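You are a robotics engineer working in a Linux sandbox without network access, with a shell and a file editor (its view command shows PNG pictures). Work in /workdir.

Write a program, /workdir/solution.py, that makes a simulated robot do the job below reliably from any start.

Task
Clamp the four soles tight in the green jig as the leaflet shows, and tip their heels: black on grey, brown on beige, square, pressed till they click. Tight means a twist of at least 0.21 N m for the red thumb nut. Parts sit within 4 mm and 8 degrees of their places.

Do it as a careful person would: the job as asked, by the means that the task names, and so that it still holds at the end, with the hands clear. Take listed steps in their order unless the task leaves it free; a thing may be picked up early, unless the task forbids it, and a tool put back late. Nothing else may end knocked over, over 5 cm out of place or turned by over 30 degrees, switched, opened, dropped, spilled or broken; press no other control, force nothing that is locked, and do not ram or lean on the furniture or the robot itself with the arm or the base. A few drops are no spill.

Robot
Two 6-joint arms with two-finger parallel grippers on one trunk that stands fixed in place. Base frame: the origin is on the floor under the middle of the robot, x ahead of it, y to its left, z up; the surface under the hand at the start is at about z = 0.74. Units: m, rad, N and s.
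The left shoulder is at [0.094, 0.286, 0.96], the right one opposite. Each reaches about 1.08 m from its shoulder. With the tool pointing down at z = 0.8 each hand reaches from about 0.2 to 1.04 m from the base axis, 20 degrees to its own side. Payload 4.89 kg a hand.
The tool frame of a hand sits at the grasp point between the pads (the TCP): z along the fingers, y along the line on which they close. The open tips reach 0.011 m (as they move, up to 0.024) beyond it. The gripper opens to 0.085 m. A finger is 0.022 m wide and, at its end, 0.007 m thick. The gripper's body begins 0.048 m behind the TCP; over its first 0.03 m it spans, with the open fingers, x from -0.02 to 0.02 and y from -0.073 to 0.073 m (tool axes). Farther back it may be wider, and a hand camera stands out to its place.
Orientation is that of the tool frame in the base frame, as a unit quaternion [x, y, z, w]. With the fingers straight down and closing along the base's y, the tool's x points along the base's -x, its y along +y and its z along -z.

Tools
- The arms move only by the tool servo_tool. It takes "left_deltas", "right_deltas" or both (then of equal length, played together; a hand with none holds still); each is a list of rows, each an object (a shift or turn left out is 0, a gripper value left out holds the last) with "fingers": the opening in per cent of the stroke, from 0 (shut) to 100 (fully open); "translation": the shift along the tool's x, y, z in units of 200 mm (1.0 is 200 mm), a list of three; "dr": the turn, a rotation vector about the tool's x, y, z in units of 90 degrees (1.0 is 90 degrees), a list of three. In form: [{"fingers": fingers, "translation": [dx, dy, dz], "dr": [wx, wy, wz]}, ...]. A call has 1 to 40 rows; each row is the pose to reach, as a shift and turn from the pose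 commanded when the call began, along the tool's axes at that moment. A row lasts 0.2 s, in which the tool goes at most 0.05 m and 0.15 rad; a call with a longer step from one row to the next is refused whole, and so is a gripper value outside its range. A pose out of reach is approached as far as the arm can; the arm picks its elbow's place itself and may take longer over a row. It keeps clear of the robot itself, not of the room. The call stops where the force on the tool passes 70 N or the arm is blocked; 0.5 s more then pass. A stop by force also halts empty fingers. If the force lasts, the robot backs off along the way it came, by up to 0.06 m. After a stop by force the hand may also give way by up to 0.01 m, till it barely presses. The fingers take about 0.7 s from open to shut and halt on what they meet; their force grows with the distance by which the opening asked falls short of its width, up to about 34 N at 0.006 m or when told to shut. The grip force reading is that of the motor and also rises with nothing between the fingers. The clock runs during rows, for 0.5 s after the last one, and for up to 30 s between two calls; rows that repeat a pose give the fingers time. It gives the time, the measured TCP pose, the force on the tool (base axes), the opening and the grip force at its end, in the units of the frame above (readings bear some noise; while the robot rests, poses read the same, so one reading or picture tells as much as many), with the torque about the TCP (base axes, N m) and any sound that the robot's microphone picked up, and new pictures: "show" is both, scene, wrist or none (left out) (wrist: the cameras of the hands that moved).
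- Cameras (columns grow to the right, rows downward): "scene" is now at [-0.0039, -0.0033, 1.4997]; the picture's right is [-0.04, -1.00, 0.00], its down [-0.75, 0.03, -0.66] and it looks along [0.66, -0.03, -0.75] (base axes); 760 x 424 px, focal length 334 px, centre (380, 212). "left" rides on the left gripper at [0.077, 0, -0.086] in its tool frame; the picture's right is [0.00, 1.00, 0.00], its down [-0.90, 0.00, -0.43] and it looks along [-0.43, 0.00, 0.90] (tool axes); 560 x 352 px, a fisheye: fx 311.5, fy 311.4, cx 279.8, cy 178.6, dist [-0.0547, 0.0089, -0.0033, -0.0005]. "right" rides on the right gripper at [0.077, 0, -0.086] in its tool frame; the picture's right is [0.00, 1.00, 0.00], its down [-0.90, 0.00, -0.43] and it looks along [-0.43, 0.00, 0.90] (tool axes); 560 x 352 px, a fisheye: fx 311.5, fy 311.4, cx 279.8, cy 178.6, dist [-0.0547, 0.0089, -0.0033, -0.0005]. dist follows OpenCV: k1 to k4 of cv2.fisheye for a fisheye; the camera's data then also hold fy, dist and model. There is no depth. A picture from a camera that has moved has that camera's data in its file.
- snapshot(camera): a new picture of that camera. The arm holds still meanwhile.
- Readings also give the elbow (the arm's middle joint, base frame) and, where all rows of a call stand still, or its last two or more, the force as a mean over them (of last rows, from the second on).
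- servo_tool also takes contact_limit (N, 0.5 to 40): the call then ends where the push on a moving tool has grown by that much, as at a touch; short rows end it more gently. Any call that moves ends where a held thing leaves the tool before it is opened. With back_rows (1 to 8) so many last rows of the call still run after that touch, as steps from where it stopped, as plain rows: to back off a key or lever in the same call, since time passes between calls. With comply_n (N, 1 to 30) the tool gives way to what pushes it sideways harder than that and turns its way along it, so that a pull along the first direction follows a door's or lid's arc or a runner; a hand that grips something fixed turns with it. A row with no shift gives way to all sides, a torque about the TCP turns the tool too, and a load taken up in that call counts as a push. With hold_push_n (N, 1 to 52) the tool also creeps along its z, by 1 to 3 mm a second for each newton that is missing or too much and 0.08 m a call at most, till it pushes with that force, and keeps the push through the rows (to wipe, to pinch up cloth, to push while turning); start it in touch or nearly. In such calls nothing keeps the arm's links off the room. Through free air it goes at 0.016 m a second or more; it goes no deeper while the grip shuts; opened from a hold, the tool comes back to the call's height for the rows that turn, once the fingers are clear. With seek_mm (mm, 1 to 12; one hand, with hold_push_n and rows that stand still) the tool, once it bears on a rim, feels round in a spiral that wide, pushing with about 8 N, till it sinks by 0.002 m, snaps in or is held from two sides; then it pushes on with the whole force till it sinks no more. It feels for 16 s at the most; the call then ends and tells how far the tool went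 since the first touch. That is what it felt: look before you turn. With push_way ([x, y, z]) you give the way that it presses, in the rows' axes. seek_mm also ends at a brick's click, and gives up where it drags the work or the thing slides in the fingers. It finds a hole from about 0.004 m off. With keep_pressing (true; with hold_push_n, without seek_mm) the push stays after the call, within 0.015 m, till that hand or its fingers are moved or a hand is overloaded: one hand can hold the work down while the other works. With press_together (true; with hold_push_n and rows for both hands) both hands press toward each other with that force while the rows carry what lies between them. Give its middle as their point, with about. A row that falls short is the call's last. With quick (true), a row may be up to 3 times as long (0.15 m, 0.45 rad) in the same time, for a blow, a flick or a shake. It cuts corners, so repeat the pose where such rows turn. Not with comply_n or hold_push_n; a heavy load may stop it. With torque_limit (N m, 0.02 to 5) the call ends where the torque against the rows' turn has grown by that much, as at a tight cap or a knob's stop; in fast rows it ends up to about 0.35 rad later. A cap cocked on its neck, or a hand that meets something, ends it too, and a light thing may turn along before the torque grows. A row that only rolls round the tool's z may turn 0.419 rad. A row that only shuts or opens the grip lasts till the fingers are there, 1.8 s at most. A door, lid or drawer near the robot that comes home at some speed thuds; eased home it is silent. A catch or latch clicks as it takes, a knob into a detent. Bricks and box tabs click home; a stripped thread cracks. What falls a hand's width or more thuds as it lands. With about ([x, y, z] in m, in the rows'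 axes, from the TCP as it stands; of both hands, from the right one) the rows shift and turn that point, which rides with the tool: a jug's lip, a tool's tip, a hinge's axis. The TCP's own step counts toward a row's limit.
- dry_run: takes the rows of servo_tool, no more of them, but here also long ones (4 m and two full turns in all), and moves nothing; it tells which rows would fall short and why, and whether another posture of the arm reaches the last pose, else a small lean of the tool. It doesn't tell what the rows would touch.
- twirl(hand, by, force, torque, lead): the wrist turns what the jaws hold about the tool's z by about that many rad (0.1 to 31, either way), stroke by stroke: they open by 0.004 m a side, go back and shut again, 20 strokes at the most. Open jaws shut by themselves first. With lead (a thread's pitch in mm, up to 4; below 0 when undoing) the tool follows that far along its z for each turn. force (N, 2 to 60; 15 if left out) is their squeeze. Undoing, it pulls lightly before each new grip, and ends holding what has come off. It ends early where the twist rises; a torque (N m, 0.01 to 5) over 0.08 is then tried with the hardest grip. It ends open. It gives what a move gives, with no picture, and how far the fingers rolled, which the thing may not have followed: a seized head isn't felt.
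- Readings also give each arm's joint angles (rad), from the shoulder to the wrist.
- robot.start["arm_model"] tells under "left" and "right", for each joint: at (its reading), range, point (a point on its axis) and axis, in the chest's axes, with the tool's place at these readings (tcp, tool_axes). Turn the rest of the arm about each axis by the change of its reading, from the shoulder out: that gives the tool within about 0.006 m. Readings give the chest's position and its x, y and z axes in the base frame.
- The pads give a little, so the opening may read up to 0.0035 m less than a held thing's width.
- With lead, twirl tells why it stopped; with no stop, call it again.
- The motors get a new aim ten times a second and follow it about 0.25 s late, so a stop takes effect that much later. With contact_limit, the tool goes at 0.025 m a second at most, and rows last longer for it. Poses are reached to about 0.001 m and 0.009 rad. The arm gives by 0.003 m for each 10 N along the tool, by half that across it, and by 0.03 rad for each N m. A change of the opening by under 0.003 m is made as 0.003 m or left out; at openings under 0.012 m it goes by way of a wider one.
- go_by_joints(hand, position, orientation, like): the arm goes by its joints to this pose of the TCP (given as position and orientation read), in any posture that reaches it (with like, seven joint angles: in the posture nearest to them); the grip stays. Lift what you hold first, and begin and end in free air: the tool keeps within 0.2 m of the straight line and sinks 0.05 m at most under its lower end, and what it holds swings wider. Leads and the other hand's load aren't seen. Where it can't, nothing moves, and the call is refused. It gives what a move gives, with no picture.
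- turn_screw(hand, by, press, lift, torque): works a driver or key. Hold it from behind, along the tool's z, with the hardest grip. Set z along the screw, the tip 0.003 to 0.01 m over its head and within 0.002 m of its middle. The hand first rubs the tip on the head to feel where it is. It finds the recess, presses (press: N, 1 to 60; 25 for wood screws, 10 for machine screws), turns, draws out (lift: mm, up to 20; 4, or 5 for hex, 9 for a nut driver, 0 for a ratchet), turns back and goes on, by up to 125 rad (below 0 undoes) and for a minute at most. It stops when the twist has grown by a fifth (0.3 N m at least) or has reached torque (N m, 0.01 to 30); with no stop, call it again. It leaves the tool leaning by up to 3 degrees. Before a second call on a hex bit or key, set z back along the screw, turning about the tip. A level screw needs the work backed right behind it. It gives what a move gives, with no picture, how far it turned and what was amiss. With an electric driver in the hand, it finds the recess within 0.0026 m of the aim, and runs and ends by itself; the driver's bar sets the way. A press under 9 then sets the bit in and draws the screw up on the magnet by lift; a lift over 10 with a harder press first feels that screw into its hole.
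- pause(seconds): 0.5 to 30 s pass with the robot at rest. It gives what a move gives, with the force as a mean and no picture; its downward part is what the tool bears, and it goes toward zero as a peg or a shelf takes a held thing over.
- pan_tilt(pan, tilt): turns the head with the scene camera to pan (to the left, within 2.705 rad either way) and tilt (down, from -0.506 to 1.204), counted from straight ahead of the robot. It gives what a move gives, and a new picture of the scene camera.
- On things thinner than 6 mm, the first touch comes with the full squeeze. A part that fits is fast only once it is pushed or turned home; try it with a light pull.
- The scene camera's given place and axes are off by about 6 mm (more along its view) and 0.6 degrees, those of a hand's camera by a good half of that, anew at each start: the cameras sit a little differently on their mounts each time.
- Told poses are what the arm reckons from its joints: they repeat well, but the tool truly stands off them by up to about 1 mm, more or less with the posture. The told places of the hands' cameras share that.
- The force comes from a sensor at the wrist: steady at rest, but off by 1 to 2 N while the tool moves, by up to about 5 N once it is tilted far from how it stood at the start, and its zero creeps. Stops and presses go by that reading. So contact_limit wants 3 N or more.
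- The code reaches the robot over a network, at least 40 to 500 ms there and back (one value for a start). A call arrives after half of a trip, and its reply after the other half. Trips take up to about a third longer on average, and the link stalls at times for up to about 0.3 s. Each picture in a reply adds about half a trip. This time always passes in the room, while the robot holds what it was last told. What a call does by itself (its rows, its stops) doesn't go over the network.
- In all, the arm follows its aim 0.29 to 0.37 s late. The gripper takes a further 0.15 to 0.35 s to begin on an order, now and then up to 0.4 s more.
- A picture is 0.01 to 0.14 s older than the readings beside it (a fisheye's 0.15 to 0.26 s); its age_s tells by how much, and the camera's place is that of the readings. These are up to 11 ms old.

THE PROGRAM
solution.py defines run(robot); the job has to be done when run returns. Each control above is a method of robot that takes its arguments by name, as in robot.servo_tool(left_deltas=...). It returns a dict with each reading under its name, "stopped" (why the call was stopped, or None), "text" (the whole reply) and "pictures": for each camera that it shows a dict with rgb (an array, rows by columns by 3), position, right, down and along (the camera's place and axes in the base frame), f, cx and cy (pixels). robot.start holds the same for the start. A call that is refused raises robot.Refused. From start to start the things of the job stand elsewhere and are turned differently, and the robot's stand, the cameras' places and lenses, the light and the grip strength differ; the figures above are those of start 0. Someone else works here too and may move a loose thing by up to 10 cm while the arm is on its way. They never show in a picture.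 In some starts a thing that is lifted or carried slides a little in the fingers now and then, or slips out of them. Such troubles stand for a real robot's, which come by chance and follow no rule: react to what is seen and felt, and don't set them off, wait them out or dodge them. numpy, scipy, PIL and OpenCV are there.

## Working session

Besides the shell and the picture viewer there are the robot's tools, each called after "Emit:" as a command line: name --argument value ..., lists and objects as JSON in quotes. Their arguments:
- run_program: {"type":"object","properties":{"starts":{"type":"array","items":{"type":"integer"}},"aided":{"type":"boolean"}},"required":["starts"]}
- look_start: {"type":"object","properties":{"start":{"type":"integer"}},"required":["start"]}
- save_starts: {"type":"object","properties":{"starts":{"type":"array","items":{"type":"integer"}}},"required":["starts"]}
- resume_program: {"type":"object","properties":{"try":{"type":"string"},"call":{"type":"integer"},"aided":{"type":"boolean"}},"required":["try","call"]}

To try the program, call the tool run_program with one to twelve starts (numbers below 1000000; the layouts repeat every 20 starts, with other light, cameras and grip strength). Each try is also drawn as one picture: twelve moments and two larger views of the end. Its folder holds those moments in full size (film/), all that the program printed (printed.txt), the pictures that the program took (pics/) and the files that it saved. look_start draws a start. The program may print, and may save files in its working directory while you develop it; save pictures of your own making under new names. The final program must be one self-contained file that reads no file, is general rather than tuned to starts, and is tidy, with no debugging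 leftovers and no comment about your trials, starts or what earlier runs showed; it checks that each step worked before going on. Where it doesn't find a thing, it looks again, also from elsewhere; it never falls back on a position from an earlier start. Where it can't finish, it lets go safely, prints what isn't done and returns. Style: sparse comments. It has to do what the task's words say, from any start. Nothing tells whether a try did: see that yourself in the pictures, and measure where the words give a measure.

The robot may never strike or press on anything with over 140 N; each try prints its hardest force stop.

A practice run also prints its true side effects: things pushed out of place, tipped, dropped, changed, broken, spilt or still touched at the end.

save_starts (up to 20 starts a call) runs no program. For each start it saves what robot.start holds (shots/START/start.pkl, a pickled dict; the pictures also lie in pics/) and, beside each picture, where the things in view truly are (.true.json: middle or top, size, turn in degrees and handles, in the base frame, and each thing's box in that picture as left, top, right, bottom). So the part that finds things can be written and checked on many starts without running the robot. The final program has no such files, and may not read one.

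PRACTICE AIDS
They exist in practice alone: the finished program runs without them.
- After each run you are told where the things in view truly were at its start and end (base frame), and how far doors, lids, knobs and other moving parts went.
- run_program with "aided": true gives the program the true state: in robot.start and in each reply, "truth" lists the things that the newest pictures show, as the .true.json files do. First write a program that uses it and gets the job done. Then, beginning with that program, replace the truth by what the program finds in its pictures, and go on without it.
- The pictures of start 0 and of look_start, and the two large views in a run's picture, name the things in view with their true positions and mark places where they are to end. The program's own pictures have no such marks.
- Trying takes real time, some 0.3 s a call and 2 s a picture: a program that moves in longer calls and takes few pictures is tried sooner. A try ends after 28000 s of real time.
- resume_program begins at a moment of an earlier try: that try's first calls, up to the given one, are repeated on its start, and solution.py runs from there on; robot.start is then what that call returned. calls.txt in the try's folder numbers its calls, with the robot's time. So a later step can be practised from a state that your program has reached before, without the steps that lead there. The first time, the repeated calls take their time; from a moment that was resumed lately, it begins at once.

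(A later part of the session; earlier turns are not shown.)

```bash
cd /workdir && cat src/a_base.py src/d_arm.py src/e_terrain.py
```

```text
"""Clamp four soles in the green jig and tip their heels, as the leaflet shows."""
import collections
import contextlib
import functools
import itertools
import math

import cv2
import numpy as np
from scipy.spatial.transform import Rotation

TABLE = 0.74
UP = np.array([0.0, 0.0, 1.0])
FULL_OPENING = 0.085


class Trouble(Exception):
    """A step went wrong; it is looked at afresh and tried again."""


# ---------------------------------------------------------------- geometry

def turned(vector):
    return cv2.Rodrigues(np.asarray(vector, float))[0]


def turn_of(matrix):
    return Rotation.from_matrix(matrix[:3, :3]).as_rotvec()


def rigid(turn, place):
    pose = np.eye(4)
    pose[:3, :3], pose[:3, 3] = turn, place
    return pose


def placed(place, yaw=0.0, pitch=0.0, roll=0.0):
    return rigid(turned([0, 0, yaw]) @ turned([0, pitch, 0]) @ turned([roll, 0, 0]), place)


def shifted(pose, by):
    return rigid(pose[:3, :3], pose[:3, 3] + by)


def inverse(pose):
    return rigid(pose[:3, :3].T, -pose[:3, :3].T @ pose[:3, 3])


def apply(pose, points):
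    return np.asarray(points, float) @ pose[:3, :3].T + pose[:3, 3]


def heading(pose):
    return math.atan2(pose[1, 0], pose[0, 0])


def tilt(pose):
    return math.acos(np.clip(pose[2, 2], -1, 1))


def unrolled(pose):
    return placed(pose[:3, 3], heading(pose), -math.asin(pose[2, 0]))


def wrapped(angle, period=2 * math.pi):
    return (angle + period / 2) % period - period / 2


def apart(a, b):
    return math.hypot(a[0] - b[0], a[1] - b[1])


def box(x, y, z):
    return np.array(list(itertools.product(x, y, z)), float)


def circle(centre, radius, count=16):
    angles = np.arange(count) * 2 * math.pi / count
    return centre + radius * np.stack([np.cos(angles), np.sin(angles), 0 * angles], 1)


def cylinder(x, y, radius, z, count=16):
    return np.vstack([circle(np.array([x, y, level]), radius, count) for level in z])


def skin(corners, spacing):
    """Points on the faces of the box round these corners."""
    ticks = [np.linspace(low, high, math.ceil((high - low) / spacing) + 1)
             for low, high in zip(corners.min(0), corners.max(0))]
    points = np.stack(np.meshgrid(*ticks), -1).reshape(-1, 3)
    return points[((points == corners.min(0)) | (points == corners.max(0))).any(1)]


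def overlap(solids, others):
    """Whether two sets of solids share ground, seen from above."""
    hulls = [[cv2.convexHull(np.float32(solid[:, :2] * 1000)) for solid in group] for group in (solids, others)]
    return any(cv2.intersectConvexConvex(*pair)[0] > 1 for pair in itertools.product(*hulls))


DOWN = placed([0, 0, 0], pitch=math.pi)


def tool_pose(place, yaw=0.0, pitch=0.0, roll=0.0):
    """Fingers down; at yaw 0 the camera is on the robot's side, and a positive pitch lowers it."""
    return placed(place, yaw, -pitch, roll) @ DOWN


def tool_angles(pose):
    return Rotation.from_matrix((pose @ DOWN)[:3, :3]).as_euler("ZYX") * [1, -1, 1]


def finger_reach(opening):
    """How far the finger ends stand beyond the grasp point."""
    return math.sqrt(0.05749 ** 2 - (opening / 2 - 0.0055) ** 2) - 0.033


def finger_solids(opening):
    inner, end = opening / 2, finger_reach(opening)
    finger = [box((-0.011, 0.011), (inner, inner + 0.007), (end - 0.007, end)),
              box((-0.011, 0.011), (inner, inner + 0.012), (end - 0.04, end - 0.007)),
              box((-0.016, 0.016), (inner, inner + 0.032), (end - 0.062, end - 0.04)),
              box((-0.02, 0.02), (0.04, 0.06), (-0.095, end - 0.062)),
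              box((-0.012, 0.012), (0.06, 0.073), (-0.095, end - 0.08))]
    return finger + [solid * [1, -1, 1] for solid in finger] + [box((-0.02, 0.02), (-0.045, 0.045), (-0.1, -0.048))]


@functools.lru_cache(maxsize=64)
def hand_points(opening):
    """Points all over the hand, its wrist and its camera, in the tool's frame."""
    solids = finger_solids(opening) + [box((-0.057, -0.036), (-0.018, 0.018), (-0.122, -0.082)),
                                       box((0.04, 0.099), (-0.02, 0.02), (-0.12, -0.08))]
    wrist = cylinder(0, 0, 0.04, np.arange(-0.29, -0.095, 0.01), 24)
    return np.vstack([wrist] + [skin(solid, min(0.01, max(0.003, np.ptp(solid, axis=0).min() / 3))) for solid in solids])


# ---------------------------------------------------------------- arms

class Arm:
    def __init__(self, robot, side):
        self.robot, self.side = robot, side
        self.outward = 1 if side == "left" else -1
        self.model = {key: np.array(value, float) for key, value in robot.start["arm_model"][side].items()}
        self.chest = rigid(np.array(robot.start["chest axes"]).T, robot.start["chest position"])
        self.lens = Lens(robot.start["pictures"][side], robot.start[side + "_position"])
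        self.take(robot.start)
        self.aim = self.pose
        self.sight = self.jig = self.load = self.hold = self.least = self.origin = None
        self.parked = False

    def take(self, reply):
        self.reply = reply
        turn = Rotation.from_quat(reply[self.side + "_orientation"]).as_matrix()
        self.pose = rigid(turn, reply[self.side + "_position"])
        self.joints = np.array(reply[self.side + "_joint angles"], float)
        self.opening = reply[self.side + "_gripper_width"]
        self.force = np.array(reply[self.side + "_contact_force"], float)
        self.torque = np.array(reply[self.side + "_wrist_torque"], float)
        self.stopped = reply["stopped"] or ""

    def forward(self, joints):
        pose, axes, points = self.chest, [], []
        for axis, point, angle in zip(self.model["axis"], self.model["point"], joints - self.model["at"]):
            axes.append(pose[:3, :3] @ axis)
            points.append(apply(pose, point))
            turn = turned(axis * angle)
            pose = pose @ rigid(turn, point - turn @ point)
        return pose @ rigid(self.model["tool_axes"].T, self.model["tcp"]), np.array(axes), np.array(points)

    def posture(self, goal, spare=0.02):
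        """Joint angles for this tool pose, within their ranges and clear of the trunk with something to spare, or None."""
        if apply(goal, -0.29 * UP)[0] < 0.19 + spare:
            return None
        joints = self.model["at"].copy()
        joints[6] = joints[0] + self.outward * tool_angles(goal)[0]
        for _ in range(30):
            pose, axes, points = self.forward(joints)
            error = np.r_[goal[:3, 3] - pose[:3, 3], turn_of(goal @ inverse(pose))]
            if np.abs(error).max() < 1e-3:
                joints[6] = wrapped(joints[6])
                low, high = self.model["range"].T
                free = (low < high) * (0.02 + spare)
                easy = (joints[3] > 0.25 + 5 * spare and abs(joints[5] - math.pi / 2) < 1.29 - 2 * spare
                        and points[4:6, 2].min() > TABLE + 0.09 + spare / 2)
                return joints if easy and (joints >= low + free).all() and (joints <= high - free).all() else None
            jacobian = np.hstack([np.cross(axes, pose[:3, 3] - points), axes]).T
            step = jacobian.T @ np.linalg.solve(jacobian @ jacobian.T + 1e-4 * np.eye(6), error)
            joints += step / max(1, np.abs(step).max() / 0.4)
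        return None

    def coordinates(self, pose, joints=None):
        """Place and angles of a tool pose, its yaw counted as the wrist has to turn."""
        joints = self.posture(pose, 0) if joints is None else joints
        if joints is None:
            raise Trouble("a place is out of reach")
        angles = tool_angles(pose)
        wrist = self.outward * (joints[6] - joints[0])
        angles[0] = wrist + wrapped(angles[0] - wrist)
        return np.r_[pose[:3, 3], angles]

    def here(self):
        return self.coordinates(self.aim, self.joints)

    def servo(self, rows, **options):
        try:
            self.take(self.robot.servo_tool(**{self.side + "_deltas": rows}, **options))
        except self.robot.Refused as refusal:
            raise Trouble(f"a move was refused: {refusal}")
        if self.stopped:
            self.aim = self.pose

    def follow(self, corners, step=0.04, opening=None, rest=2, show=None, **options):
        """Goes through these coordinates in straight legs, resting at each; tells whether it got there unstopped."""
        poses, last = [], self.here()
        for corner in corners:
            change = np.abs(corner - last)
            if change.max() > 1e-6 or corner is corners[-1]:
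                count = max(1, math.ceil(max(np.linalg.norm(change[:3]) / step, change[3:].sum() / 0.14)))
                poses += [tool_pose(row[:3], *row[3:]) for row in np.linspace(last, corner, count + 1)[1:]]
                poses += poses[-1:] * rest
                last = corner
        while poses:
            batch, poses = poses[:40], poses[40:]
            rows = []
            for pose in batch:
                change = inverse(self.aim) @ pose
                rows.append({"translation": (change[:3, 3] / 0.2).tolist(),
                             "dr": (turn_of(change) / (math.pi / 2)).tolist()})
                if opening is not None:
                    rows[-1]["fingers"] = 100 * opening / FULL_OPENING
            self.aim = batch[-1]
            self.servo(rows, **options, **({"show": show} if show and not poses else {}))
            if self.stopped:
                return False
        if np.abs(self.pose - self.aim)[:3, 3].max() > 0.003:
            self.aim = self.pose
        return True

    def shift(self, by, **options):
        return self.follow([self.here() + np.r_[by, 0, 0, 0]], **options)

    def withdraw(self):
        """Draws the fingers up, along their own faces."""
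        across = self.pose[:3, 1]
        self.shift(0.03 * (UP - across[2] * across) / math.hypot(*across[:2]), step=0.015, rest=0)

    def lower(self, height, touch, step):
        """Feels its way down to this height; tells by how much a touch kept it above."""
        drop = self.pose[2, 3] - height
        if drop > 0:
            self.shift(-drop * UP, step=max(step, drop / 36), contact_limit=touch)
        return self.pose[2, 3] - height

    def push(self, force, rows, **options):
        """Presses straight down with this force."""
        self.servo([{}] * rows, hold_push_n=force, push_way=(-UP @ self.pose[:3, :3]).tolist(), **options)
        self.aim = self.pose

    def twirl(self, by, torque):
        try:
            self.take(self.robot.twirl(hand=self.side, by=by, force=15, torque=torque, lead=math.copysign(PITCH, by)))
        except self.robot.Refused as refusal:
            raise Trouble(f"a turn was refused: {refusal}")
        self.aim = self.pose

    def settle(self, goal, within=0.0005):
        """Takes out what the tool stands off the goal in free air."""
        for _ in range(3):
            off = goal[:3, 3] - self.pose[:3, 3]
            twist = turn_of(goal @ inverse(self.pose))
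            if np.abs(off).max() < within and np.abs(twist).max() < 10 * within:
                break
            aim = rigid(turned(twist) @ self.aim[:3, :3], self.aim[:3, 3] + off)
            self.follow([self.coordinates(aim, self.joints)], rest=1)

    def grip(self, opening):
        aim = self.aim
        for _ in range(3):
            self.servo([{"fingers": 100 * opening / FULL_OPENING}])
            if not self.stopped:
                break
        self.aim = aim

    def picture(self):
        if self.side not in self.reply.get("pictures", {}):
            self.servo([{}], show="wrist")
        self.sight = View(self.reply["pictures"][self.side], self.lens, self.pose, self.opening)
        return self.sight

    def sees(self, tool, points):
        """Whether the camera would show all these points with the tool at that pose."""
        return self.sight.shows(apply(self.sight.tool @ inverse(tool), points)).min() > 0.5

    def eye(self, tool):
        return apply(tool @ inverse(self.sight.tool), self.sight.eye)


# ---------------------------------------------------------------- room to move

LANES = ((0, 0.04), (0, -0.13), (0, -0.17), (1, 0.23), (1, -0.23))


class Terrain:
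    """Heights of all that stands on the table, up to the wall behind it."""
    CELL = 0.001
    CORNER = np.array([0.1, -0.95])
    SIZE = np.array([1250, 1900])

    def __init__(self, solids, wall=math.inf):
        self.wall = wall
        heights = np.full(self.SIZE, TABLE, np.float32)
        for solid in sorted(solids, key=lambda points: points[:, 2].max()):
            outline = cv2.convexHull(np.ascontiguousarray(self.cells(solid)[:, ::-1]))
            cv2.fillConvexPoly(heights, outline, float(solid[:, 2].max()))
        self.grown = {0: heights}

    def cells(self, points):
        return np.rint((points[..., :2] - self.CORNER) / self.CELL).astype(np.int32)

    def heights(self, points, margin=0):
        """The top of everything within margin (mm) of each point."""
        if margin not in self.grown:
            disc = cv2.getStructuringElement(cv2.MORPH_ELLIPSE, (2 * margin + 1,) * 2)
            self.grown[margin] = cv2.dilate(self.grown[0], disc)
        cells = np.clip(self.cells(points), 0, self.SIZE - 1)
        return self.grown[margin][cells[..., 0], cells[..., 1]] + (points[..., 0] > self.wall)

    def headroom(self, points, margin=0):
        return float((points[..., 2] - self.heights(points, margin)).min())

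    def clearance(self, points):
        """The widest margin (mm) with which the points are free; below 0, how deep they dip in."""
        for margin in (9, 6, 4, 3, 2, 1, 0):
            room = self.headroom(points, margin)
            if room > 0.001:
                return margin
        return 1000 * room - 1

    def level(self, row, points, gap):
        """The lowest height of a tool that has these coordinates otherwise."""
        return gap - self.headroom(apply(tool_pose([*row[:2], 0], *row[3:]), points), 9)

    def skim(self, corners, points, gap):
        """Short steps along these coordinates, as low as the tool passes, with ramps up and down."""
        rows = np.vstack([np.linspace(first, last, math.ceil(apart(first, last) / 0.014 + 10 * np.abs(last - first)[3:].sum()) + 1)
                          for first, last in zip(corners, corners[1:])])
        steps = np.abs(np.arange(len(rows)) - np.arange(len(rows))[:, None])
        rows[:, 2] = ([self.level(row, points, gap) for row in rows] - 0.01 * np.maximum(steps - 1, 0)).max(1)
        return rows


def route(arm, goal, terrain, points, jig):
    """A low and short way to the goal, straight or along a lane beside or across the jig.

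    A load keeps near the ground, and a small one away from the pockets between the soles.
    """
    start, end = arm.here(), arm.coordinates(goal)
    ways, best, lowest = [[start, end]], None, math.inf
    for axis, offset in LANES if jig is not None else ():
        ways.append([start, *(np.where(np.arange(6) == axis, jig[axis, 3] + offset, corner) for corner in (start, end)), end])
    for corners in ways:
        rows = terrain.skim(corners, points, 0.015)
        level = rows[:, 2].max()
        cost = max(level, min(start[2], end[2])) + 0.02 * sum(map(apart, corners, corners[1:]))
        if arm.load is None:
            rows = [np.r_[corner[:2], max(corner[2], level), corner[3:]] for corner in corners]
        else:
            over = apply(inverse(jig), rows[:, :3])[:, :2]
            pockets = ((over > PLATE.min(0)[:2]) & (over < [0.02, PLATE[:, 1].max()])).all(1)
            cost += rows[:, 2].mean() + 0.0005 * len(rows) + 0.01 * pockets.sum() * isinstance(arm.load, Small)
        if cost < lowest and all(arm.posture(tool_pose(row[:3], *row[3:]), 0) is not None for row in rows[:0:-1 - len(rows) // 8]):
            best, lowest = list(rows), cost
    if best is None:
        raise Trouble("there is no free way")
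    return best + [end]
```

```bash
cd /workdir && cat src/g_hands.py
```

```text
# ---------------------------------------------------------------- choosing a grasp

Grasp = collections.namedtuple("Grasp", "tool axis openings square")
Move = collections.namedtuple("Move", "arm grasp opening release parting seating")
CRAMPED = {9: 0.0, 6: 0.03, 4: 0.1, 3: 0.2, 2: 0.4, 1: 0.7, 0: 1.2}
DETOUR = 4.0


def leaned(place, yaw, pitch, roll):
    """A tool pose that is pitched about its closing line, whatever its roll."""
    return tool_pose(place, yaw, 0, roll) @ placed([0, 0, 0], 0, -pitch)


def pinch(part, axis, pitch, roll, depth):
    """The tool's pose with the pads round the part's point and their lowest corner that far below it."""
    sine, cosine = abs(math.sin(pitch)), math.cos(pitch)
    aside = (0.011 - depth / (sine + cosine)) * min(1, abs(pitch) / 0.45)
    beyond = (depth - (0.011 - aside) * sine) / cosine
    roll += np.clip(math.asin(axis[2]), -0.35, 0.35)
    pose = leaned(apply(part.pose, part.point), math.atan2(-axis[0], axis[1]), pitch, roll)
    return pose @ placed([-math.copysign(aside, pitch), 0, beyond - finger_reach(part.width)])


def hold_of(tool, part, axis):
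    """The part's pose in the tool's frame once the pads have squared and centred it."""
    hold = inverse(tool) @ part.pose
    turn = turned(np.cross(axis @ tool[:3, :3], [0, 1, 0]))
    return rigid(turn @ hold[:3, :3], apply(hold, part.point) * [1, 0, 1]) @ placed(-part.point)


def awkwardness(arm, tool):
    yaw, pitch, roll = np.abs(tool_angles(tool))
    return 0.1 * yaw + 1.5 * (pitch + roll) - 0.3 * arm.outward * tool[1, 3]


class Planner:
    """Finds the roomiest way for one of the arms to take a part to its seat, or else to a free spot."""

    def __init__(self, bench, part):
        self.bench, self.part, self.terrain, self.known = bench, part, bench.terrain(part), {}
        self.spots = self.free_spots()

    def free_spots(self):
        """Places on the bare table before the jig, within the reach of both arms, with yaws for the tool."""
        bench, small = self.bench, isinstance(self.part, Small)
        ground = np.vstack([skin(solid, 0.01) for solid in self.part.room]) * (1 if small else 1.15)
        spots = []
        for x, y in itertools.product((-0.25, -0.3, -0.35, -0.4), np.arange(-0.25, 0.26, 0.05)):
            spot = np.array([bench.jig[0, 3] + x, y, TABLE])
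            points = apply(placed(spot, math.pi / 2), ground)
            if (self.terrain.heights(points, 9).max() < TABLE + 0.001 and apart(spot, self.part.place) > 0.03 * self.part.upright()
                    and all(bench.on_table(spot + corner, 0.02) for corner in (points.min(0) - spot, points.max(0) - spot))):
                spots.append((abs(y) + abs(x + 0.3) + 0.3 * apart(spot, self.part.place), spot))
        shared = (spot for _, spot in sorted(spots, key=lambda pair: pair[0])
                  if all(arm.posture(tool_pose(spot + 0.05 * UP)) is not None for arm in bench.arms))
        yaws = np.radians([0, 60, -60, 120, -120] if small else [90, -90])
        return list(itertools.product(itertools.islice(shared, 2), yaws))

    def fit_hand(self, arm, tool, openings):
        """The cost of having the hand there, and the opening that suits the place."""
        key = arm.side, openings, (tool[:3] + 0.1234).round(3).tobytes()
            best = math.inf, None
            for rank, opening in enumerate(openings):
                room = self.terrain.clearance(apply(tool, np.vstack([hand_points(opening), hand_points(self.part.width)])))
                cost = 0.25 * rank + CRAMPED.get(room, 1.5 - 2 * room)
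                if room > -self.part.graze and cost < best[0]:
                    best = cost, opening
            rise = max(0.08, 0.02 - self.terrain.headroom(apply(tool, hand_points(FULL_OPENING)), 9))
            able = best[1] and all(arm.posture(shifted(tool, step * UP)) is not None for step in (rise, 0))
            self.known[key] = (best[0] + 3 * (rise - 0.08), best[1]) if able else (math.inf, None)

    def releases(self, arm, grasp, seating):
        """Tool poses for letting go, each with a cost and whether the part is then in its seat."""
        part, hold = self.part, hold_of(grasp.tool, self.part, grasp.axis)
        for turn in part.turns if seating and grasp.square else ():
            yield 0.0, arm.jig @ part.seat @ placed(part.proud * UP, turn) @ inverse(hold), True
        roll = 0.0 if grasp.square else part.righting(hold)
        for pitch, cost in part.ways_down(hold) if grasp.square else [(tool_angles(grasp.tool)[1], 0.0)]:
            tool = leaned([0, 0, 0], 0, pitch, roll)
            lowest = apply(tool @ hold, np.vstack(part.solids))[:, 2].min()
            fall = max(0.0, lowest + 0.0012 - apply(tool, hand_points(part.width))[:, 2].min())
            for spot, yaw in self.spots if fall < 0.015 else ():
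                tool = leaned([0, 0, 0], yaw, pitch, roll)
                yield DETOUR + cost + 100 * fall, shifted(tool, spot - np.r_[(tool @ hold)[:2, 3], lowest - fall]), False

    def square_grasps(self):
        part = self.part
        for axis, pitch, roll, (rank, depth) in itertools.product(part.grip_axes(), part.leans(), part.rolls, enumerate(part.depths)):
            for along in part.alongs:
                tool = shifted(pinch(part, axis, pitch, roll, depth), along * part.pose[:3, 0])
                yield 0.3 * rank + 100 * abs(along), Grasp(tool, axis, part.openings, True)

    def rough_grasps(self):
        """Any hold on a part that lies too cramped or too askew for a square one, best below its widest line."""
        part = self.part
        points = np.vstack(part.standing()) - part.place
        for axis in apply(placed([0, 0, 0], heading(part.pose)), circle(np.zeros(3), 1, 16)):
            across = points @ axis
            opening = round(2 * np.abs(across).max() + 0.005, 3)
            if opening > FULL_OPENING:
                continue
            widest = min(points[side > side.max() - 0.002, 2].max() for side in (across, -across))
            for pitch, aside, rise in itertools.product((0, 0.3, -0.3), (0, 0.005, -0.005, 0.009, -0.009), (0.002, 0.006, 0.01, 0.014)):
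                end = points[:, 2].min() + rise
                tool = pinch(part, axis, pitch, 0, -end) @ placed([aside, 0, 0])
                yield 60 * (abs(aside) + rise) + 2 * (end > widest - 0.002), Grasp(tool, axis, (opening,), False)

    def best(self, seating, favourite=None):
        return self.choose(self.square_grasps(), seating, favourite) or self.choose(self.rough_grasps(), False, favourite)

    def choose(self, grasps, seating, favourite):
        part, options, best, least = self.part, [], None, math.inf
        for cost, grasp in grasps:
            cost += 0.4 * sum(np.abs((grasp.tool - failed) * [1, 1, 1, 25]).max() < 0.1 for failed in part.failed_grasps)
            options += [(cost + awkwardness(arm, grasp.tool) - 0.5 * (arm is favourite), arm, grasp) for arm in self.bench.arms]
        for cost, arm, grasp in sorted(options, key=lambda option: option[0]):
            if cost + DETOUR * (not seating) - 0.15 > least:
                break
            cramped, opening = self.fit_hand(arm, grasp.tool, grasp.openings)
            if opening is None:
                continue
            releases = [(cost + cramped + more + awkwardness(arm, release) + 0.1 * np.linalg.norm(turn_of(inverse(grasp.tool) @ release)),
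                         release, seats) for more, release, seats in self.releases(arm, grasp, seating) if -release[2, 2] > 0.35]
            for total, release, seats in sorted(releases, key=lambda option: option[0]):
                if total >= least:
                    break
                cramped, parting = self.fit_hand(arm, release, part.partings or grasp.openings)
                if total + cramped < least:
                    best, least = Move(arm, grasp, opening, release, parting, seats), total + cramped
        return best

    def slides(self, body):
        """Shifts that take the part freely to where a plain grasp has room, each with a cost."""
        part, terrain = self.part, self.terrain
        hands = [apply(pinch(part, axis, 0, 0, part.depths[0]), hand_points(part.openings[0])) for axis in part.grip_axes()]

        def sunk(shift):
            return (terrain.heights(body + shift) > body[:, 2] + 0.003).sum()

        for way in circle(np.zeros(3), 1, 24):
            for length in np.arange(0.006, 0.12, 0.006):
                if sunk(length * way) > sunk(0) or not self.bench.on_table(part.place + length * way, 0.02):
                    break
                room = max(terrain.clearance(hand + length * way) for hand in hands)
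                yield CRAMPED.get(room, 1.5 - room / 10) + 5 * length, (length + 0.002) * way
                if room == 9:
                    break

    def drag(self):
        """An arm, the pose in which its shut fingers rest on the part's top, and the shift that draws it into the open."""
        body = apply(self.part.pose, self.part.body())
        near = body[np.linalg.norm((body - apply(self.part.pose, self.part.point))[:, :2], axis=1) < 0.02]
        crest = near[near[:, 2] > near[:, 2].max() - 0.0015].mean(0)
        options = []
        for yaw, pitch, aside in itertools.product(np.radians(np.arange(-180, 180, 15)), (0, 0.3, -0.3), (0, 0.007, -0.007)):
            tool = tool_pose(crest, yaw, pitch) @ placed([aside, 0, -finger_reach(0)])
            options += [(awkwardness(arm, tool) + 50 * abs(aside), arm, tool) for arm in self.bench.arms]
        options = [(arm, tool) for _, arm, tool in sorted(options, key=lambda option: option[0])
                   if self.terrain.clearance(apply(tool, hand_points(0))) >= 0 and arm.posture(tool) is not None]
        for _, shift in sorted(self.slides(body), key=lambda option: option[0]):
            for arm, tool in options:
                hands = apply(tool, hand_points(0)) + np.linspace(0.25, 1, 4)[:, None, None] * shift
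                if self.terrain.headroom(hands) > 0.001 and arm.posture(shifted(tool, shift)) is not None:
                    return arm, tool, shift
        raise Trouble(f"the {self.part.name} can't be got at")
```

```bash
cd /workdir && cat src/h_job.py
```

```text
# ---------------------------------------------------------------- the job

TIGHT = 0.3
PITCH = 1.25
PRESSES = (20, 30, 40, 50)


class Job(Bench):
    def __init__(self, robot):
        super().__init__(robot)
        self.tries = collections.Counter()

    def steps(self):
        """What is left to do, in the leaflet's order: its name, how it is done and whether all else waits for it."""
        for part in [self.leaflet] + self.parts:
            if part.pose is None:
                yield f"find the {part.name}", (self.survey,), False
        for part in self.soles + [self.bar] + self.nuts:
            if not part.fast and not (part.seen and part.sits()):
                for other in self.in_the_way(part):
                    yield f"move the {other.name} aside", (self.put_aside, other), False
                yield f"put the {part.name} in its place", (self.put, part), True
        for twists in (1, 2):
            for nut in self.nuts:
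                if nut.twists < twists:
                    yield "tighten a red nut", (self.tighten, nut), True
        for tip, sole in zip(self.tips, self.soles):
            if not tip.fast:
                if not (tip.seen and tip.sits()):
                    yield f"set a {tip.name} on the {sole.name}", (self.put, tip), False
                else:
                    yield f"press the {tip.name} into the {sole.name}", (self.press, tip), False

    def work(self):
        while True:
            for name, (act, *parts), vital in self.steps():
                known = all(part.pose is not None for part in parts)
                if known and self.tries[(act, *parts)] < (5 if act in (self.survey, self.put_aside) else 12):
                    break
                if vital:
                    return
            else:
                return
            self.tries[(act, *parts)] += 1
            done = self.attempt(name, act, *parts)
            if not done and parts and self.tries[(act, *parts)] % 4 == 3:
                self.attempt("look the table over", self.survey)

    def attempt(self, name, act, *parts):
        try:
            act(*parts)
        except Trouble as trouble:
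            print(f"Trying to {name}: {trouble}.")
            self.let_go()
            return False
        return True

    def in_the_way(self, part):
        """Loose parts that lie on this one or in its seat, and small ones that stand where long ones are to pass."""
        long = [other for other in self.soles + [self.bar] if other.pose is not None and not other.sits()]
        room = [apply(other.pose, solid) for other in long for solid in other.room]
        room += [apply(self.jig, PLATE * 1.05) for _ in long[:1]]
        for other in self.parts:
            if other is part or other.pose is None or other.fast or part.pose is None or part.sits() and other.sits():
                continue
            if isinstance(other, Small):
                blocks = not part.sits() and overlap(other.standing(), room)
            else:
                above = apply(other.pose, other.point)[2] > apply(part.pose, part.point)[2] + 0.008
                seated = [apply(self.jig @ part.seat, solid) for solid in part.solids]
                blocks = (above and overlap(other.standing(), part.standing())
                          or not other.sits() and overlap(other.standing(), seated))
            if blocks:
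                yield other

    def nearest_arm(self, place):
        able = [arm for arm in self.arms if arm.posture(tool_pose(place + 0.1 * UP)) is not None]
        return min(able or self.arms, key=lambda arm: 0.1 * arm.parked - arm.outward * place[1])

    def put(self, part):
        if part.sits():
            self.inspect(self.nearest_arm(part.place), part)
        else:
            self.bring(part, True)

    def put_aside(self, part):
        self.bring(part, False)

    def find_hole(self, arm, tip):
        """Takes the tip's seat from the ring in its heel."""
        sole = self.soles[self.tips.index(tip)]
        if arm is not None and apart(tip.place, apply(sole.pose, RING)) > 0.02:
            with contextlib.suppress(Trouble):
                self.inspect(arm, sole)
        tip.seat = inverse(sole.frame) @ sole.pose @ placed(RING + 0.0025 * UP)

    def bring(self, part, seating):
        """Takes the part to its seat, or aside where that isn't asked or no hand can do it in one go."""
        if seating and isinstance(part, Tip):
            self.find_hole(None, part)
        move, looked = Planner(self, part).best(seating), []
        while (arm := move.arm if move else self.nearest_arm(part.place)) not in looked:
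            if move and move.seating and isinstance(part, Tip):
                self.find_hole(arm, part)
            self.inspect(arm, part, move and move.grasp.tool)
            looked.append(arm)
            if seating and (part.sits() or any(self.tries[self.put_aside, other] == 0 for other in self.in_the_way(part))):
                return
            move = Planner(self, part).best(seating, arm)
        if not part.seen:
            raise Trouble(f"the {part.name} is out of sight")
        if move is None:
            return self.drag(part)
        planned = hold_of(move.grasp.tool, part, move.grasp.axis)
        self.take(arm, part, move)
        self.set_down(arm, move.release @ planned @ inverse(arm.hold), move.parting, move.seating)
        if move.seating:
            self.inspect(arm, part)

    def approach(self, arm, tool, opening, rise):
        """Brings the empty hand exactly over this pose, clear of what stands there."""
        level = self.terrain().level(arm.coordinates(tool), hand_points(opening), 0.008)
        hover = shifted(tool, max(rise, level - tool[2, 3]) * UP)
        self.go(arm, hover, opening)
        if not opening:
            arm.grip(0)
        arm.settle(hover)

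    def touch(self, arm, tool):
        """Sets the shut fingers on what lies under this pose."""
        self.approach(arm, tool, 0, 0.012)
        arm.lower(tool[2, 3] - 0.008, 3, 0.002)

    def drag(self, part):
        arm, tool, shift = Planner(self, part).drag()
        self.touch(arm, tool)
        part.pose, part.seen = shifted(part.pose, shift), False
        arm.shift(-0.0025 * UP, rest=0)
        arm.shift(shift, step=0.004, contact_limit=20)
        arm.withdraw()

    def take(self, arm, part, move):
        tool, axis, _, square = move.grasp
        part.failed_grasps.append(tool)
        self.approach(arm, tool, move.opening, 0.024)
        short = arm.lower(tool[2, 3], 5, 0.003)
        part.seen = False
        if short > 0.003:
            raise Trouble(f"the fingers met something above the {part.name}")
        arm.settle(shifted(tool, (short + 0.001) * UP) if arm.stopped else tool, 0.0008)
        arm.grip(0)
        arm.least, most = part.widths if square else (0.001, move.opening)
        if not arm.least < arm.opening < most:
            arm.grip(move.opening)
            raise Trouble(f"the {part.name} wasn't caught")
        part.failed_grasps.clear()
        arm.load, arm.hold, arm.origin = part, hold_of(arm.pose, part, axis), (arm.pose, move.opening)

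    def check_load(self, arm):
        part = arm.load
        part.pose, part.frame = arm.pose @ arm.hold, arm.jig
        if arm.opening < arm.least or "left the tool" in arm.stopped:
            arm.grip(0)
        if arm.opening < arm.least:
            arm.load = None
            for other in self.parts:
                other.seen &= other.fast or other.pose is None or apart(other.place, part.place) > 0.3
            self.seek(arm, part)
            raise Trouble(f"the {part.name} slipped out")

    def carry(self, arm, goal):
        """Brings the load to just above the goal, along a low way."""
        part, terrain = arm.load, self.terrain(arm.load)
        points = np.vstack([hand_points(part.width), apply(arm.hold, part.body())])
        hover = shifted(goal, max(0.012, terrain.level(arm.coordinates(goal), points, 0.008) - goal[2, 3]) * UP)
        for _ in range(4):
            rows = route(arm, hover, terrain, points, self.jig)
            arrived = arm.follow(rows[:1], step=0.015, rest=0) and arm.follow(rows[1:], step=0.02, rest=0)
            self.check_load(arm)
            if arrived:
                arm.settle(hover)
                self.check_load(arm)
                return
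        raise Trouble(f"the {part.name} was held up on its way")

    def set_down(self, arm, goal, opening, seating):
        part = arm.load
        self.carry(arm, goal)
        short = arm.lower(goal[2, 3] - 0.005, part.touch, part.pace) - 0.005
        if seating and isinstance(part, Tip) and short > part.shy:
            short = arm.lower(goal[2, 3] - 0.005, 2 * part.touch, part.pace) - 0.005
        for reach in (3, 5) if seating else ():
            self.check_load(arm)
            if short < part.shy:
                break
            arm.push(10, 5, seek_mm=reach)
            short = arm.lower(goal[2, 3] - 0.005, part.touch, part.pace) - 0.005
        self.check_load(arm)
        if seating and short > 0.0035 and isinstance(part, Small):
            raise Trouble(f"the {part.name} doesn't go in")
        arm.load = None
        arm.grip(opening)
        arm.withdraw()

    def let_go(self):
        """Leaves no load in a hand: it goes back to where it came from."""
        for arm in self.arms:
            for _ in range(2):
                try:
                    if arm.load is not None:
                        self.set_down(arm, *arm.origin, False)
                except Trouble as trouble:
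                    print(f"Putting a part back: {trouble}.")
            if arm.load is not None:
                arm.lower(TABLE + 0.025, 4, 0.004)
                arm.grip(arm.origin[1])
                arm.load = None

    def tighten(self, nut):
        stud = (self.jig @ nut.seat)[:3, 3]
        arm = self.nearest_arm(stud)
        for part in self.soles + [self.bar, nut]:
            part.fast = True
        height = nut.off_seat()[2, 3]
        grasp = tool_pose(apply(arm.jig @ nut.seat, (height + finger_reach(nut.width) - 0.006) * UP))
        self.approach(arm, grasp, nut.openings[0], 0.024)
        if arm.lower(grasp[2, 3], 5, 0.003) > 0.003:
            raise Trouble("the fingers met something above the nut")
        arm.settle(grasp)
        for _ in range(6):
            arm.twirl(12, TIGHT)
            tight = "torque asked for" in arm.stopped
            grasp = tool_pose([*grasp[:2, 3], max(arm.pose[2, 3], grasp[2, 3] - height - 0.002)], tool_angles(arm.pose)[0])
            if tight:
                break
            arm.settle(grasp)
        arm.grip(nut.openings[0])
        arm.withdraw()
        self.inspect(arm, nut)
        if not tight or nut.off_seat()[2, 3] > 0.003:
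            raise Trouble("the nut isn't down yet")
        nut.twists += 1

    def press(self, tip):
        arm = self.nearest_arm(tip.place)
        top = apply(arm.jig @ inverse(tip.frame) @ tip.pose, 0.0025 * UP)
        tip.seen = False
        self.touch(arm, tool_pose(top + finger_reach(0) * UP))
        for force in PRESSES:
            arm.push(force, 10)
            clicked = "heard" in arm.reply["text"]
            if clicked:
                tip.pose = shifted(tip.pose, -tip.off_seat()[2, 3] * UP)
                break
        arm.shift(0.07 * UP)
        self.inspect(arm, tip)
        sunk = tip.off_seat()[2, 3] < 0.002
        if not (tip.sits() and (clicked or sunk)):
            if tip.sits() and self.tries[self.press, tip] % 2 == 0:
                self.put_aside(tip)
            raise Trouble(f"the {tip.name} didn't click")
        tip.fast = True

    def finish(self):
        self.let_go()
        for arm in sorted(self.arms, key=lambda arm: arm.parked):
            try:
                self.park(arm)
            except Trouble as trouble:
                print(f"Drawing back: {trouble}.")
        undone = dict.fromkeys(name for name, _, _ in self.steps())
        print("Not done: " + "; ".join(undone) + "." if undone else "The soles are clamped and the heels are tipped.")


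def run(robot):
    job = Job(robot)
    try:
        job.work()
    finally:
        job.finish()
```

```bash
cd /workdir && cat src/f_bench.py
```

```text
# ---------------------------------------------------------------- looking

# Where an arm looks from: ahead of and outward from the jig, height over the table, outward yaw, pitch.
JIG_VIEWS = ((-0.04, 0.03, 0.24, 0.0, -0.3), (-0.04, 0.05, 0.17, 1.5, 0.0), (-0.04, -0.02, 0.17, -1.5, 0.0),
             (0.09, 0.08, 0.17, 0.0, -0.1))
SIDE_VIEWS = ((-0.2, 0.12, 0.24, 0.0, -0.2), (-0.12, 0.34, 0.24, 0.0, -0.2), (0.02, 0.38, 0.24, 0.0, -0.2),
              (0.17, 0.37, 0.26, 0.0, -0.2), (0.15, 0.33, 0.2, -1.3, 0.0))
SEEKING_VIEWS = ((-0.04, 0.17, 0.0, -0.15), (0.0, 0.17, 1.3, -0.15), (0.0, 0.17, -1.3, -0.15))
CLUTTER_HEIGHTS = (0.03, 0.06, 0.09, 0.12)


class Bench:
    """What is known of the table, and the looking that keeps it so."""

    def __init__(self, robot):
        self.robot = robot
        self.arms = [Arm(robot, "left"), Arm(robot, "right")]
        kinds = itertools.product(("grey", "beige"), ("left", "right"))
        self.soles = [Sole(hand, colour, slot) for (colour, hand), slot in zip(kinds, SLOTS)]
        self.bar, self.nuts = Bar(), [Nut(stud) for stud in STUDS]
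        self.tips = [Tip(colour) for colour in ("black", "black", "brown", "brown")]
        self.parts = self.soles + [self.bar] + self.nuts + self.tips
        self.leaflet, self.other_leaflet = Leaflet("leaflet", (0, 0.25)), Leaflet("other leaflet", (0.55, 2))
        self.things = [self.leaflet, self.other_leaflet, Holder("tip holder")] + self.parts
        self.jig = self.table = None
        self.clutter, self.mistaken, self.rounds = [], [], 0

    def terrain(self, *without, clutter=True):
        if self.jig is None:
            return Terrain(self.clutter)
        solids = [solid for thing in self.things if thing not in without for solid in thing.standing()]
        solids += [apply(self.jig, solid) for solid in JIG_SOLIDS] + self.clutter * clutter
        return Terrain(solids, self.table[:, 0].max() - 0.005)

    def on_table(self, place, margin):
        return cv2.pointPolygonTest(self.table, (float(place[0]), float(place[1])), True) > margin

    def park(self, arm):
        if not arm.parked:
            self.travel(arm, tool_pose([0.42, 0.6 * arm.outward, 1.0]), FULL_OPENING)
            arm.parked = True

    def go(self, arm, goal, opening=FULL_OPENING, **options):
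        """Brings the empty hand to the goal, the other one out of its way first."""
        self.park(self.arms[arm is self.arms[0]])
        arm.parked = False
        self.travel(arm, goal, opening, **options)

    def travel(self, arm, goal, opening, **options):
        points = np.vstack([hand_points(opening), hand_points(min(round(arm.opening, 3), FULL_OPENING))])
        corners = route(arm, goal, self.terrain(), points, self.jig)
        change = abs(opening - arm.opening) > 0.003
        if change and corners[0][2] > arm.pose[2, 3] + 0.002:
            arm.follow(corners[:1], rest=0)
        if not arm.follow(corners, opening=opening if change else None, **options):
            raise Trouble(f"the {arm.side} arm was stopped on its way")

    def look_from(self, arm, goal):
        self.go(arm, goal, show="wrist")
        return arm.picture()

    def find_jig(self):
        """Takes the jig and the table's outline roughly from the head camera; what stands behind the jig counts as tall."""
        self.clutter = [box((0, 2), (-2, 2), (TABLE, TABLE + CLUTTER_HEIGHTS[-1]))]
        for arm in self.arms:
            self.park(arm)
        for pan, nod in ((0.0, 0.8), (0.3, 0.7), (-0.3, 0.7)):
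            view = View(self.robot.pan_tilt(pan=pan, tilt=nod)["pictures"]["scene"])
            plan = Plan([view], (0.15, -0.95), (1.35, 1.15), 0.004)
            for jig, _ in plan.matches([(PLATE, "jig")], np.radians(np.arange(-20, 21, 2)), [JIG_TOP], 0.4)[:1]:
                self.jig, self.table = jig, plan.table_top(jig)
                self.clutter += [apply(jig, solid * [1, 5, 1] + [0.14, 0, 0]) for solid in Leaflet.solids]
                self.search(self.other_leaflet, plan)
                return
        raise Trouble("the jig is not to be seen")

    def tour(self, arm, stops):
        views, terrain = [], self.terrain()
        aside = 0.03 * (self.rounds > 0) * np.array([math.cos(2.4 * self.rounds), math.sin(2.4 * self.rounds)])
        for x, y, height, yaw, pitch in stops:
            place = np.r_[self.jig[:2, 3] + aside + [x, y * arm.outward], TABLE + height]
            for inward in np.arange(0, 0.25, 0.02):
                pose = tool_pose(place + inward * ([0.2, 0.42 * arm.outward, place[2]] - place) / 0.7, yaw * arm.outward, pitch)
                if terrain.headroom(apply(pose, hand_points(FULL_OPENING)), 9) > 0 and arm.posture(pose) is not None:
                    views.append(self.look_from(arm, pose))
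                    break
        return views

    def survey(self):
        """Looks the whole table over with both hands and seeks all that isn't where it was."""
        if self.jig is None:
            self.find_jig()
        views = []
        for arm in self.arms:
            seen = self.tour(arm, JIG_VIEWS)
            if arm.jig is None:
                jig, share = calibrate(seen, self.jig)
                if share < 0.5:
                    self.rounds += 1
                    raise Trouble("the marks on the jig are unclear")
                self.jig = arm.jig = jig
            views += seen + self.tour(arm, SIDE_VIEWS)
        both = self.arms[0].jig + self.arms[1].jig
        self.jig = placed(both[:3, 3] / 2, heading(both))
        self.table = Plan(views, self.jig[:2, 3] - 0.7, self.jig[:2, 3] + 0.7, 0.004).table_top(self.jig)
        plans = {cell: Plan(views, self.table.min(0) - 0.04, self.table.max(0) + 0.04, cell) for cell in (0.002, 0.004)}
        loose = [thing for thing in self.things if not thing.fast and thing is not self.other_leaflet]
        for thing in loose:
            if thing.pose is not None and self.measure(views, thing, thing.pose)[1] < 0.7 * thing.support:
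                thing.pose = None
        for thing in loose:
            if thing.pose is None:
                self.search(thing, plans[thing.cell])
        self.mistaken, self.rounds = [], self.rounds + 1
        if self.leaflet.pose is not None:
            self.map_clutter(plans[0.004])

    def map_clutter(self, plan):
        """Carves out what else stands on the table: nothing does where a view shows the bare top behind."""
        known = self.terrain(clutter=False).heights(plan.grid(TABLE), 14) > TABLE + 0.001
        inside = np.zeros(known.shape, np.uint8)
        cv2.fillConvexPoly(inside, np.rint((self.table - plan.low) / plan.cell)[:, ::-1].astype(np.int32), 1)
        inside = cv2.erode(inside, np.ones((9, 9))) > 0
        self.clutter, blocked = [], inside & plan.bare(TABLE)[1] & ~known
        for below, height in zip((0, *CLUTTER_HEIGHTS), CLUTTER_HEIGHTS):
            blocked = blocked & ~plan.bare(TABLE + below)[0]
            blocked = cv2.morphologyEx(blocked.astype(np.uint8), cv2.MORPH_OPEN, np.ones((3, 3))) > 0
            self.clutter += plan.strips(blocked, TABLE + height)

    def terrain_of(self, things):
        return Terrain([solid for thing in things for solid in thing.standing()])

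    def search(self, thing, plan):
        """Gives the thing the best pose that the plan's views offer and that nothing else takes."""
        thing.pose, best, small = None, 0, isinstance(thing, Small)
        ground, slopes = self.terrain(*self.nuts, *self.tips, clutter=False), self.terrain_of([self.leaflet, self.other_leaflet])
        taken = [other.place for other in self.things if other.pose is not None and type(other) is type(thing)]
        taken += [place for name, place in self.mistaken if name == thing.name]
        if isinstance(thing, Tip):
            taken += [apply(sole.pose, RING) for sole in self.soles if sole.pose is not None]

        def allowed(pose, slack=0.03):
            place = pose[:3, 3]
            rays = np.array([view.toward(place) for view in plan.views if view.shows(place[None])[0] > 0.5]).reshape(-1, 3)
            known = any((np.linalg.norm(np.cross(rays, other - place), axis=1) < 0.009).all() for other in taken)
            grounded = not small or ground.heights(place) - slack < place[2] < ground.heights(place, 9) + 0.018 + slack
            printed = slopes.heights(place) > TABLE + 0.015
            return self.on_table(place, -0.01) and grounded and not known and not printed and thing.belongs(inverse(self.jig) @ pose)

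        if small and thing.seat is not None and thing.frame is not None:
            seat = thing.frame @ thing.seat @ placed(thing.proud * UP)
            pose, share = self.measure(plan.views, thing, seat)
            if share > thing.support and thing.over_seat(pose):
                thing.pose, thing.seen = pose, False
                return
        for pose, score in plan.matches(thing.marks, [0] if small else thing.yaws, thing.levels, 0.2, allowed):
            if score + 1.8 < best:
                break
            pose, share = self.measure(plan.views, thing, pose)
            if share > 0.7 * thing.support and score + 2 * share > best and allowed(pose, 0.006):
                thing.pose, thing.frame, thing.seen, best = pose, self.jig, False, score + 2 * share
                if small and share > 0.68:
                    break

    def viewpoints(self, arm, thing, yaw, pitch):
        """Two free tool poses with all the thing's parts in sight from different sides, the first near these angles."""
        targets = middles(thing, thing.pose)
        middle, hand = targets.mean(0), hand_points(FULL_OPENING)
        patches = np.vstack([circle(target, 0.016, 6) for target in targets])
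        terrain, others = self.terrain(), self.terrain(thing)
        options = []
        for turn, lean, back in itertools.product(np.radians(np.arange(-180, 180, 30)), (0, 0.25, 0.5, -0.25), (0, 0.03, 0.06, 0.1)):
            pose = tool_pose(middle, yaw + turn, lean) @ placed([0, 0, -thing.distance - back])
            if arm.sees(pose, patches):
                lines = np.linspace(targets + 0.006 * UP, np.tile(arm.eye(pose), (len(targets), 1)), 40)
                hidden = others.headroom(lines[1:].reshape(-1, 3)) < 0
                options.append((0.4 * abs(turn) + abs(lean - pitch) + 0.5 * abs(lean) + 12 * back + 2 * hidden, pose))
        chosen, ways = [], []
        for _, pose in sorted(options, key=lambda option: option[0]):
            way = (arm.eye(pose) - middle) / np.linalg.norm(arm.eye(pose) - middle)
            if (all(way @ other < math.cos(0.3) for other in ways) and terrain.headroom(apply(pose, hand), 9) > 0.008
                    and arm.posture(pose) is not None):
                chosen.append(pose)
                ways.append(way)
                if len(chosen) == 2:
                    break
        return chosen

    def inspect(self, arm, thing, near=None):
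        """Measures the thing from close by, ending near the given tool pose; seeks it round about if it is gone."""
        thing.seen = False
        for attempt in range(4):
            yaw, pitch = (tool_angles(arm.pose)[0], 0.0) if near is None else tool_angles(near)[:2]
            poses = self.viewpoints(arm, thing, yaw + 0.8 * attempt, pitch)
            if not poses:
                return
            views = [self.look_from(arm, pose) for pose in (poses if near is None else poses[::-1])]
            pose, share = self.measure(views, thing, thing.pose)
            if share > thing.support:
                thing.seen = np.linalg.norm(pose[:3, 3] - thing.place) < 0.015
                thing.pose, thing.frame = pose, arm.jig
                if thing.seen:
                    return
            elif not thing.fast and (attempt or share < 0.7 * thing.support):
                if attempt > 1:
                    self.mistaken.append((thing.name, thing.place))
                self.seek(arm, thing)
        raise Trouble(f"the {thing.name} is not to be made out")

    def measure(self, views, thing, pose):
        """The thing's pose near this one, from the closest views that show it, with its support."""
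        targets = middles(thing, pose)
        views = sorted((view for view in views if view.shows(targets).max() > 0.5), key=lambda view: np.linalg.norm(view.eye - targets.mean(0)))
        if not isinstance(thing, Small):
            return locate(views[:6], thing, pose)
        others = self.terrain_of(other for other in self.things if other is not thing and not isinstance(other, Small))
        views = ([view for view in views if others.headroom(np.linspace(targets[0] + 0.005 * UP, view.eye, 80)) > 0] or views)[:4]
        found, share = locate(views, thing, pose)
        if views and not thing.over_seat(found):
            if share < 0.72:
                found, share = tumble(views, pose[:3, 3], thing.solids)
                share -= 0.12
            if abs(found[2, 2]) > 0.85:
                found = max(found, found @ DOWN, key=lambda way: sum(thing.stem_shows(view, way) for view in views))
                found = self.rested(views, thing, found)
        head, colour = apply(found, skin(thing.solids[0], 0.003) * 0.5), thing.marks[0][1]
        alike = sum(likeness(view.sample(view.tones, view.project(head)[None]), colour).mean() / len(views) for view in views)
        return found, share * min(1, alike / 0.45) * min(1, 0.7 * len(views))

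    def rested(self, views, thing, pose):
        """Corrects a small thing's pose by the flat ground that it stands on, if any."""
        level = placed(pose[:3, 3], heading(pose), roll=math.pi * (pose[2, 2] < 0))
        ground = self.terrain(*self.soles, *self.nuts, *self.tips).heights(pose[:3, 3])
        gap = apply(level, np.vstack(thing.solids))[:, 2].min() - ground
        if abs(gap) > 0.0055 or abs(pose[2, 2]) < 0.97:
            return pose
        return fit(views, shifted(level, -gap * UP), thing.parts, (0.002, 0.002, 0, 0, 0, 0.1), (3, 2))[0]

    def seek(self, arm, thing):
        """Looks for the thing round the place where it was."""
        place = thing.place
        x, y = (place - self.jig[:3, 3])[:2] * [1, arm.outward]
        views = self.tour(arm, [(x + ahead, y, *rest) for ahead, *rest in SEEKING_VIEWS])
        self.search(thing, Plan(views, place - 0.3, place + 0.3, thing.cell))
        if thing.pose is None:
            self.mistaken.append((thing.name, place))
            raise Trouble(f"the {thing.name} is gone")
```

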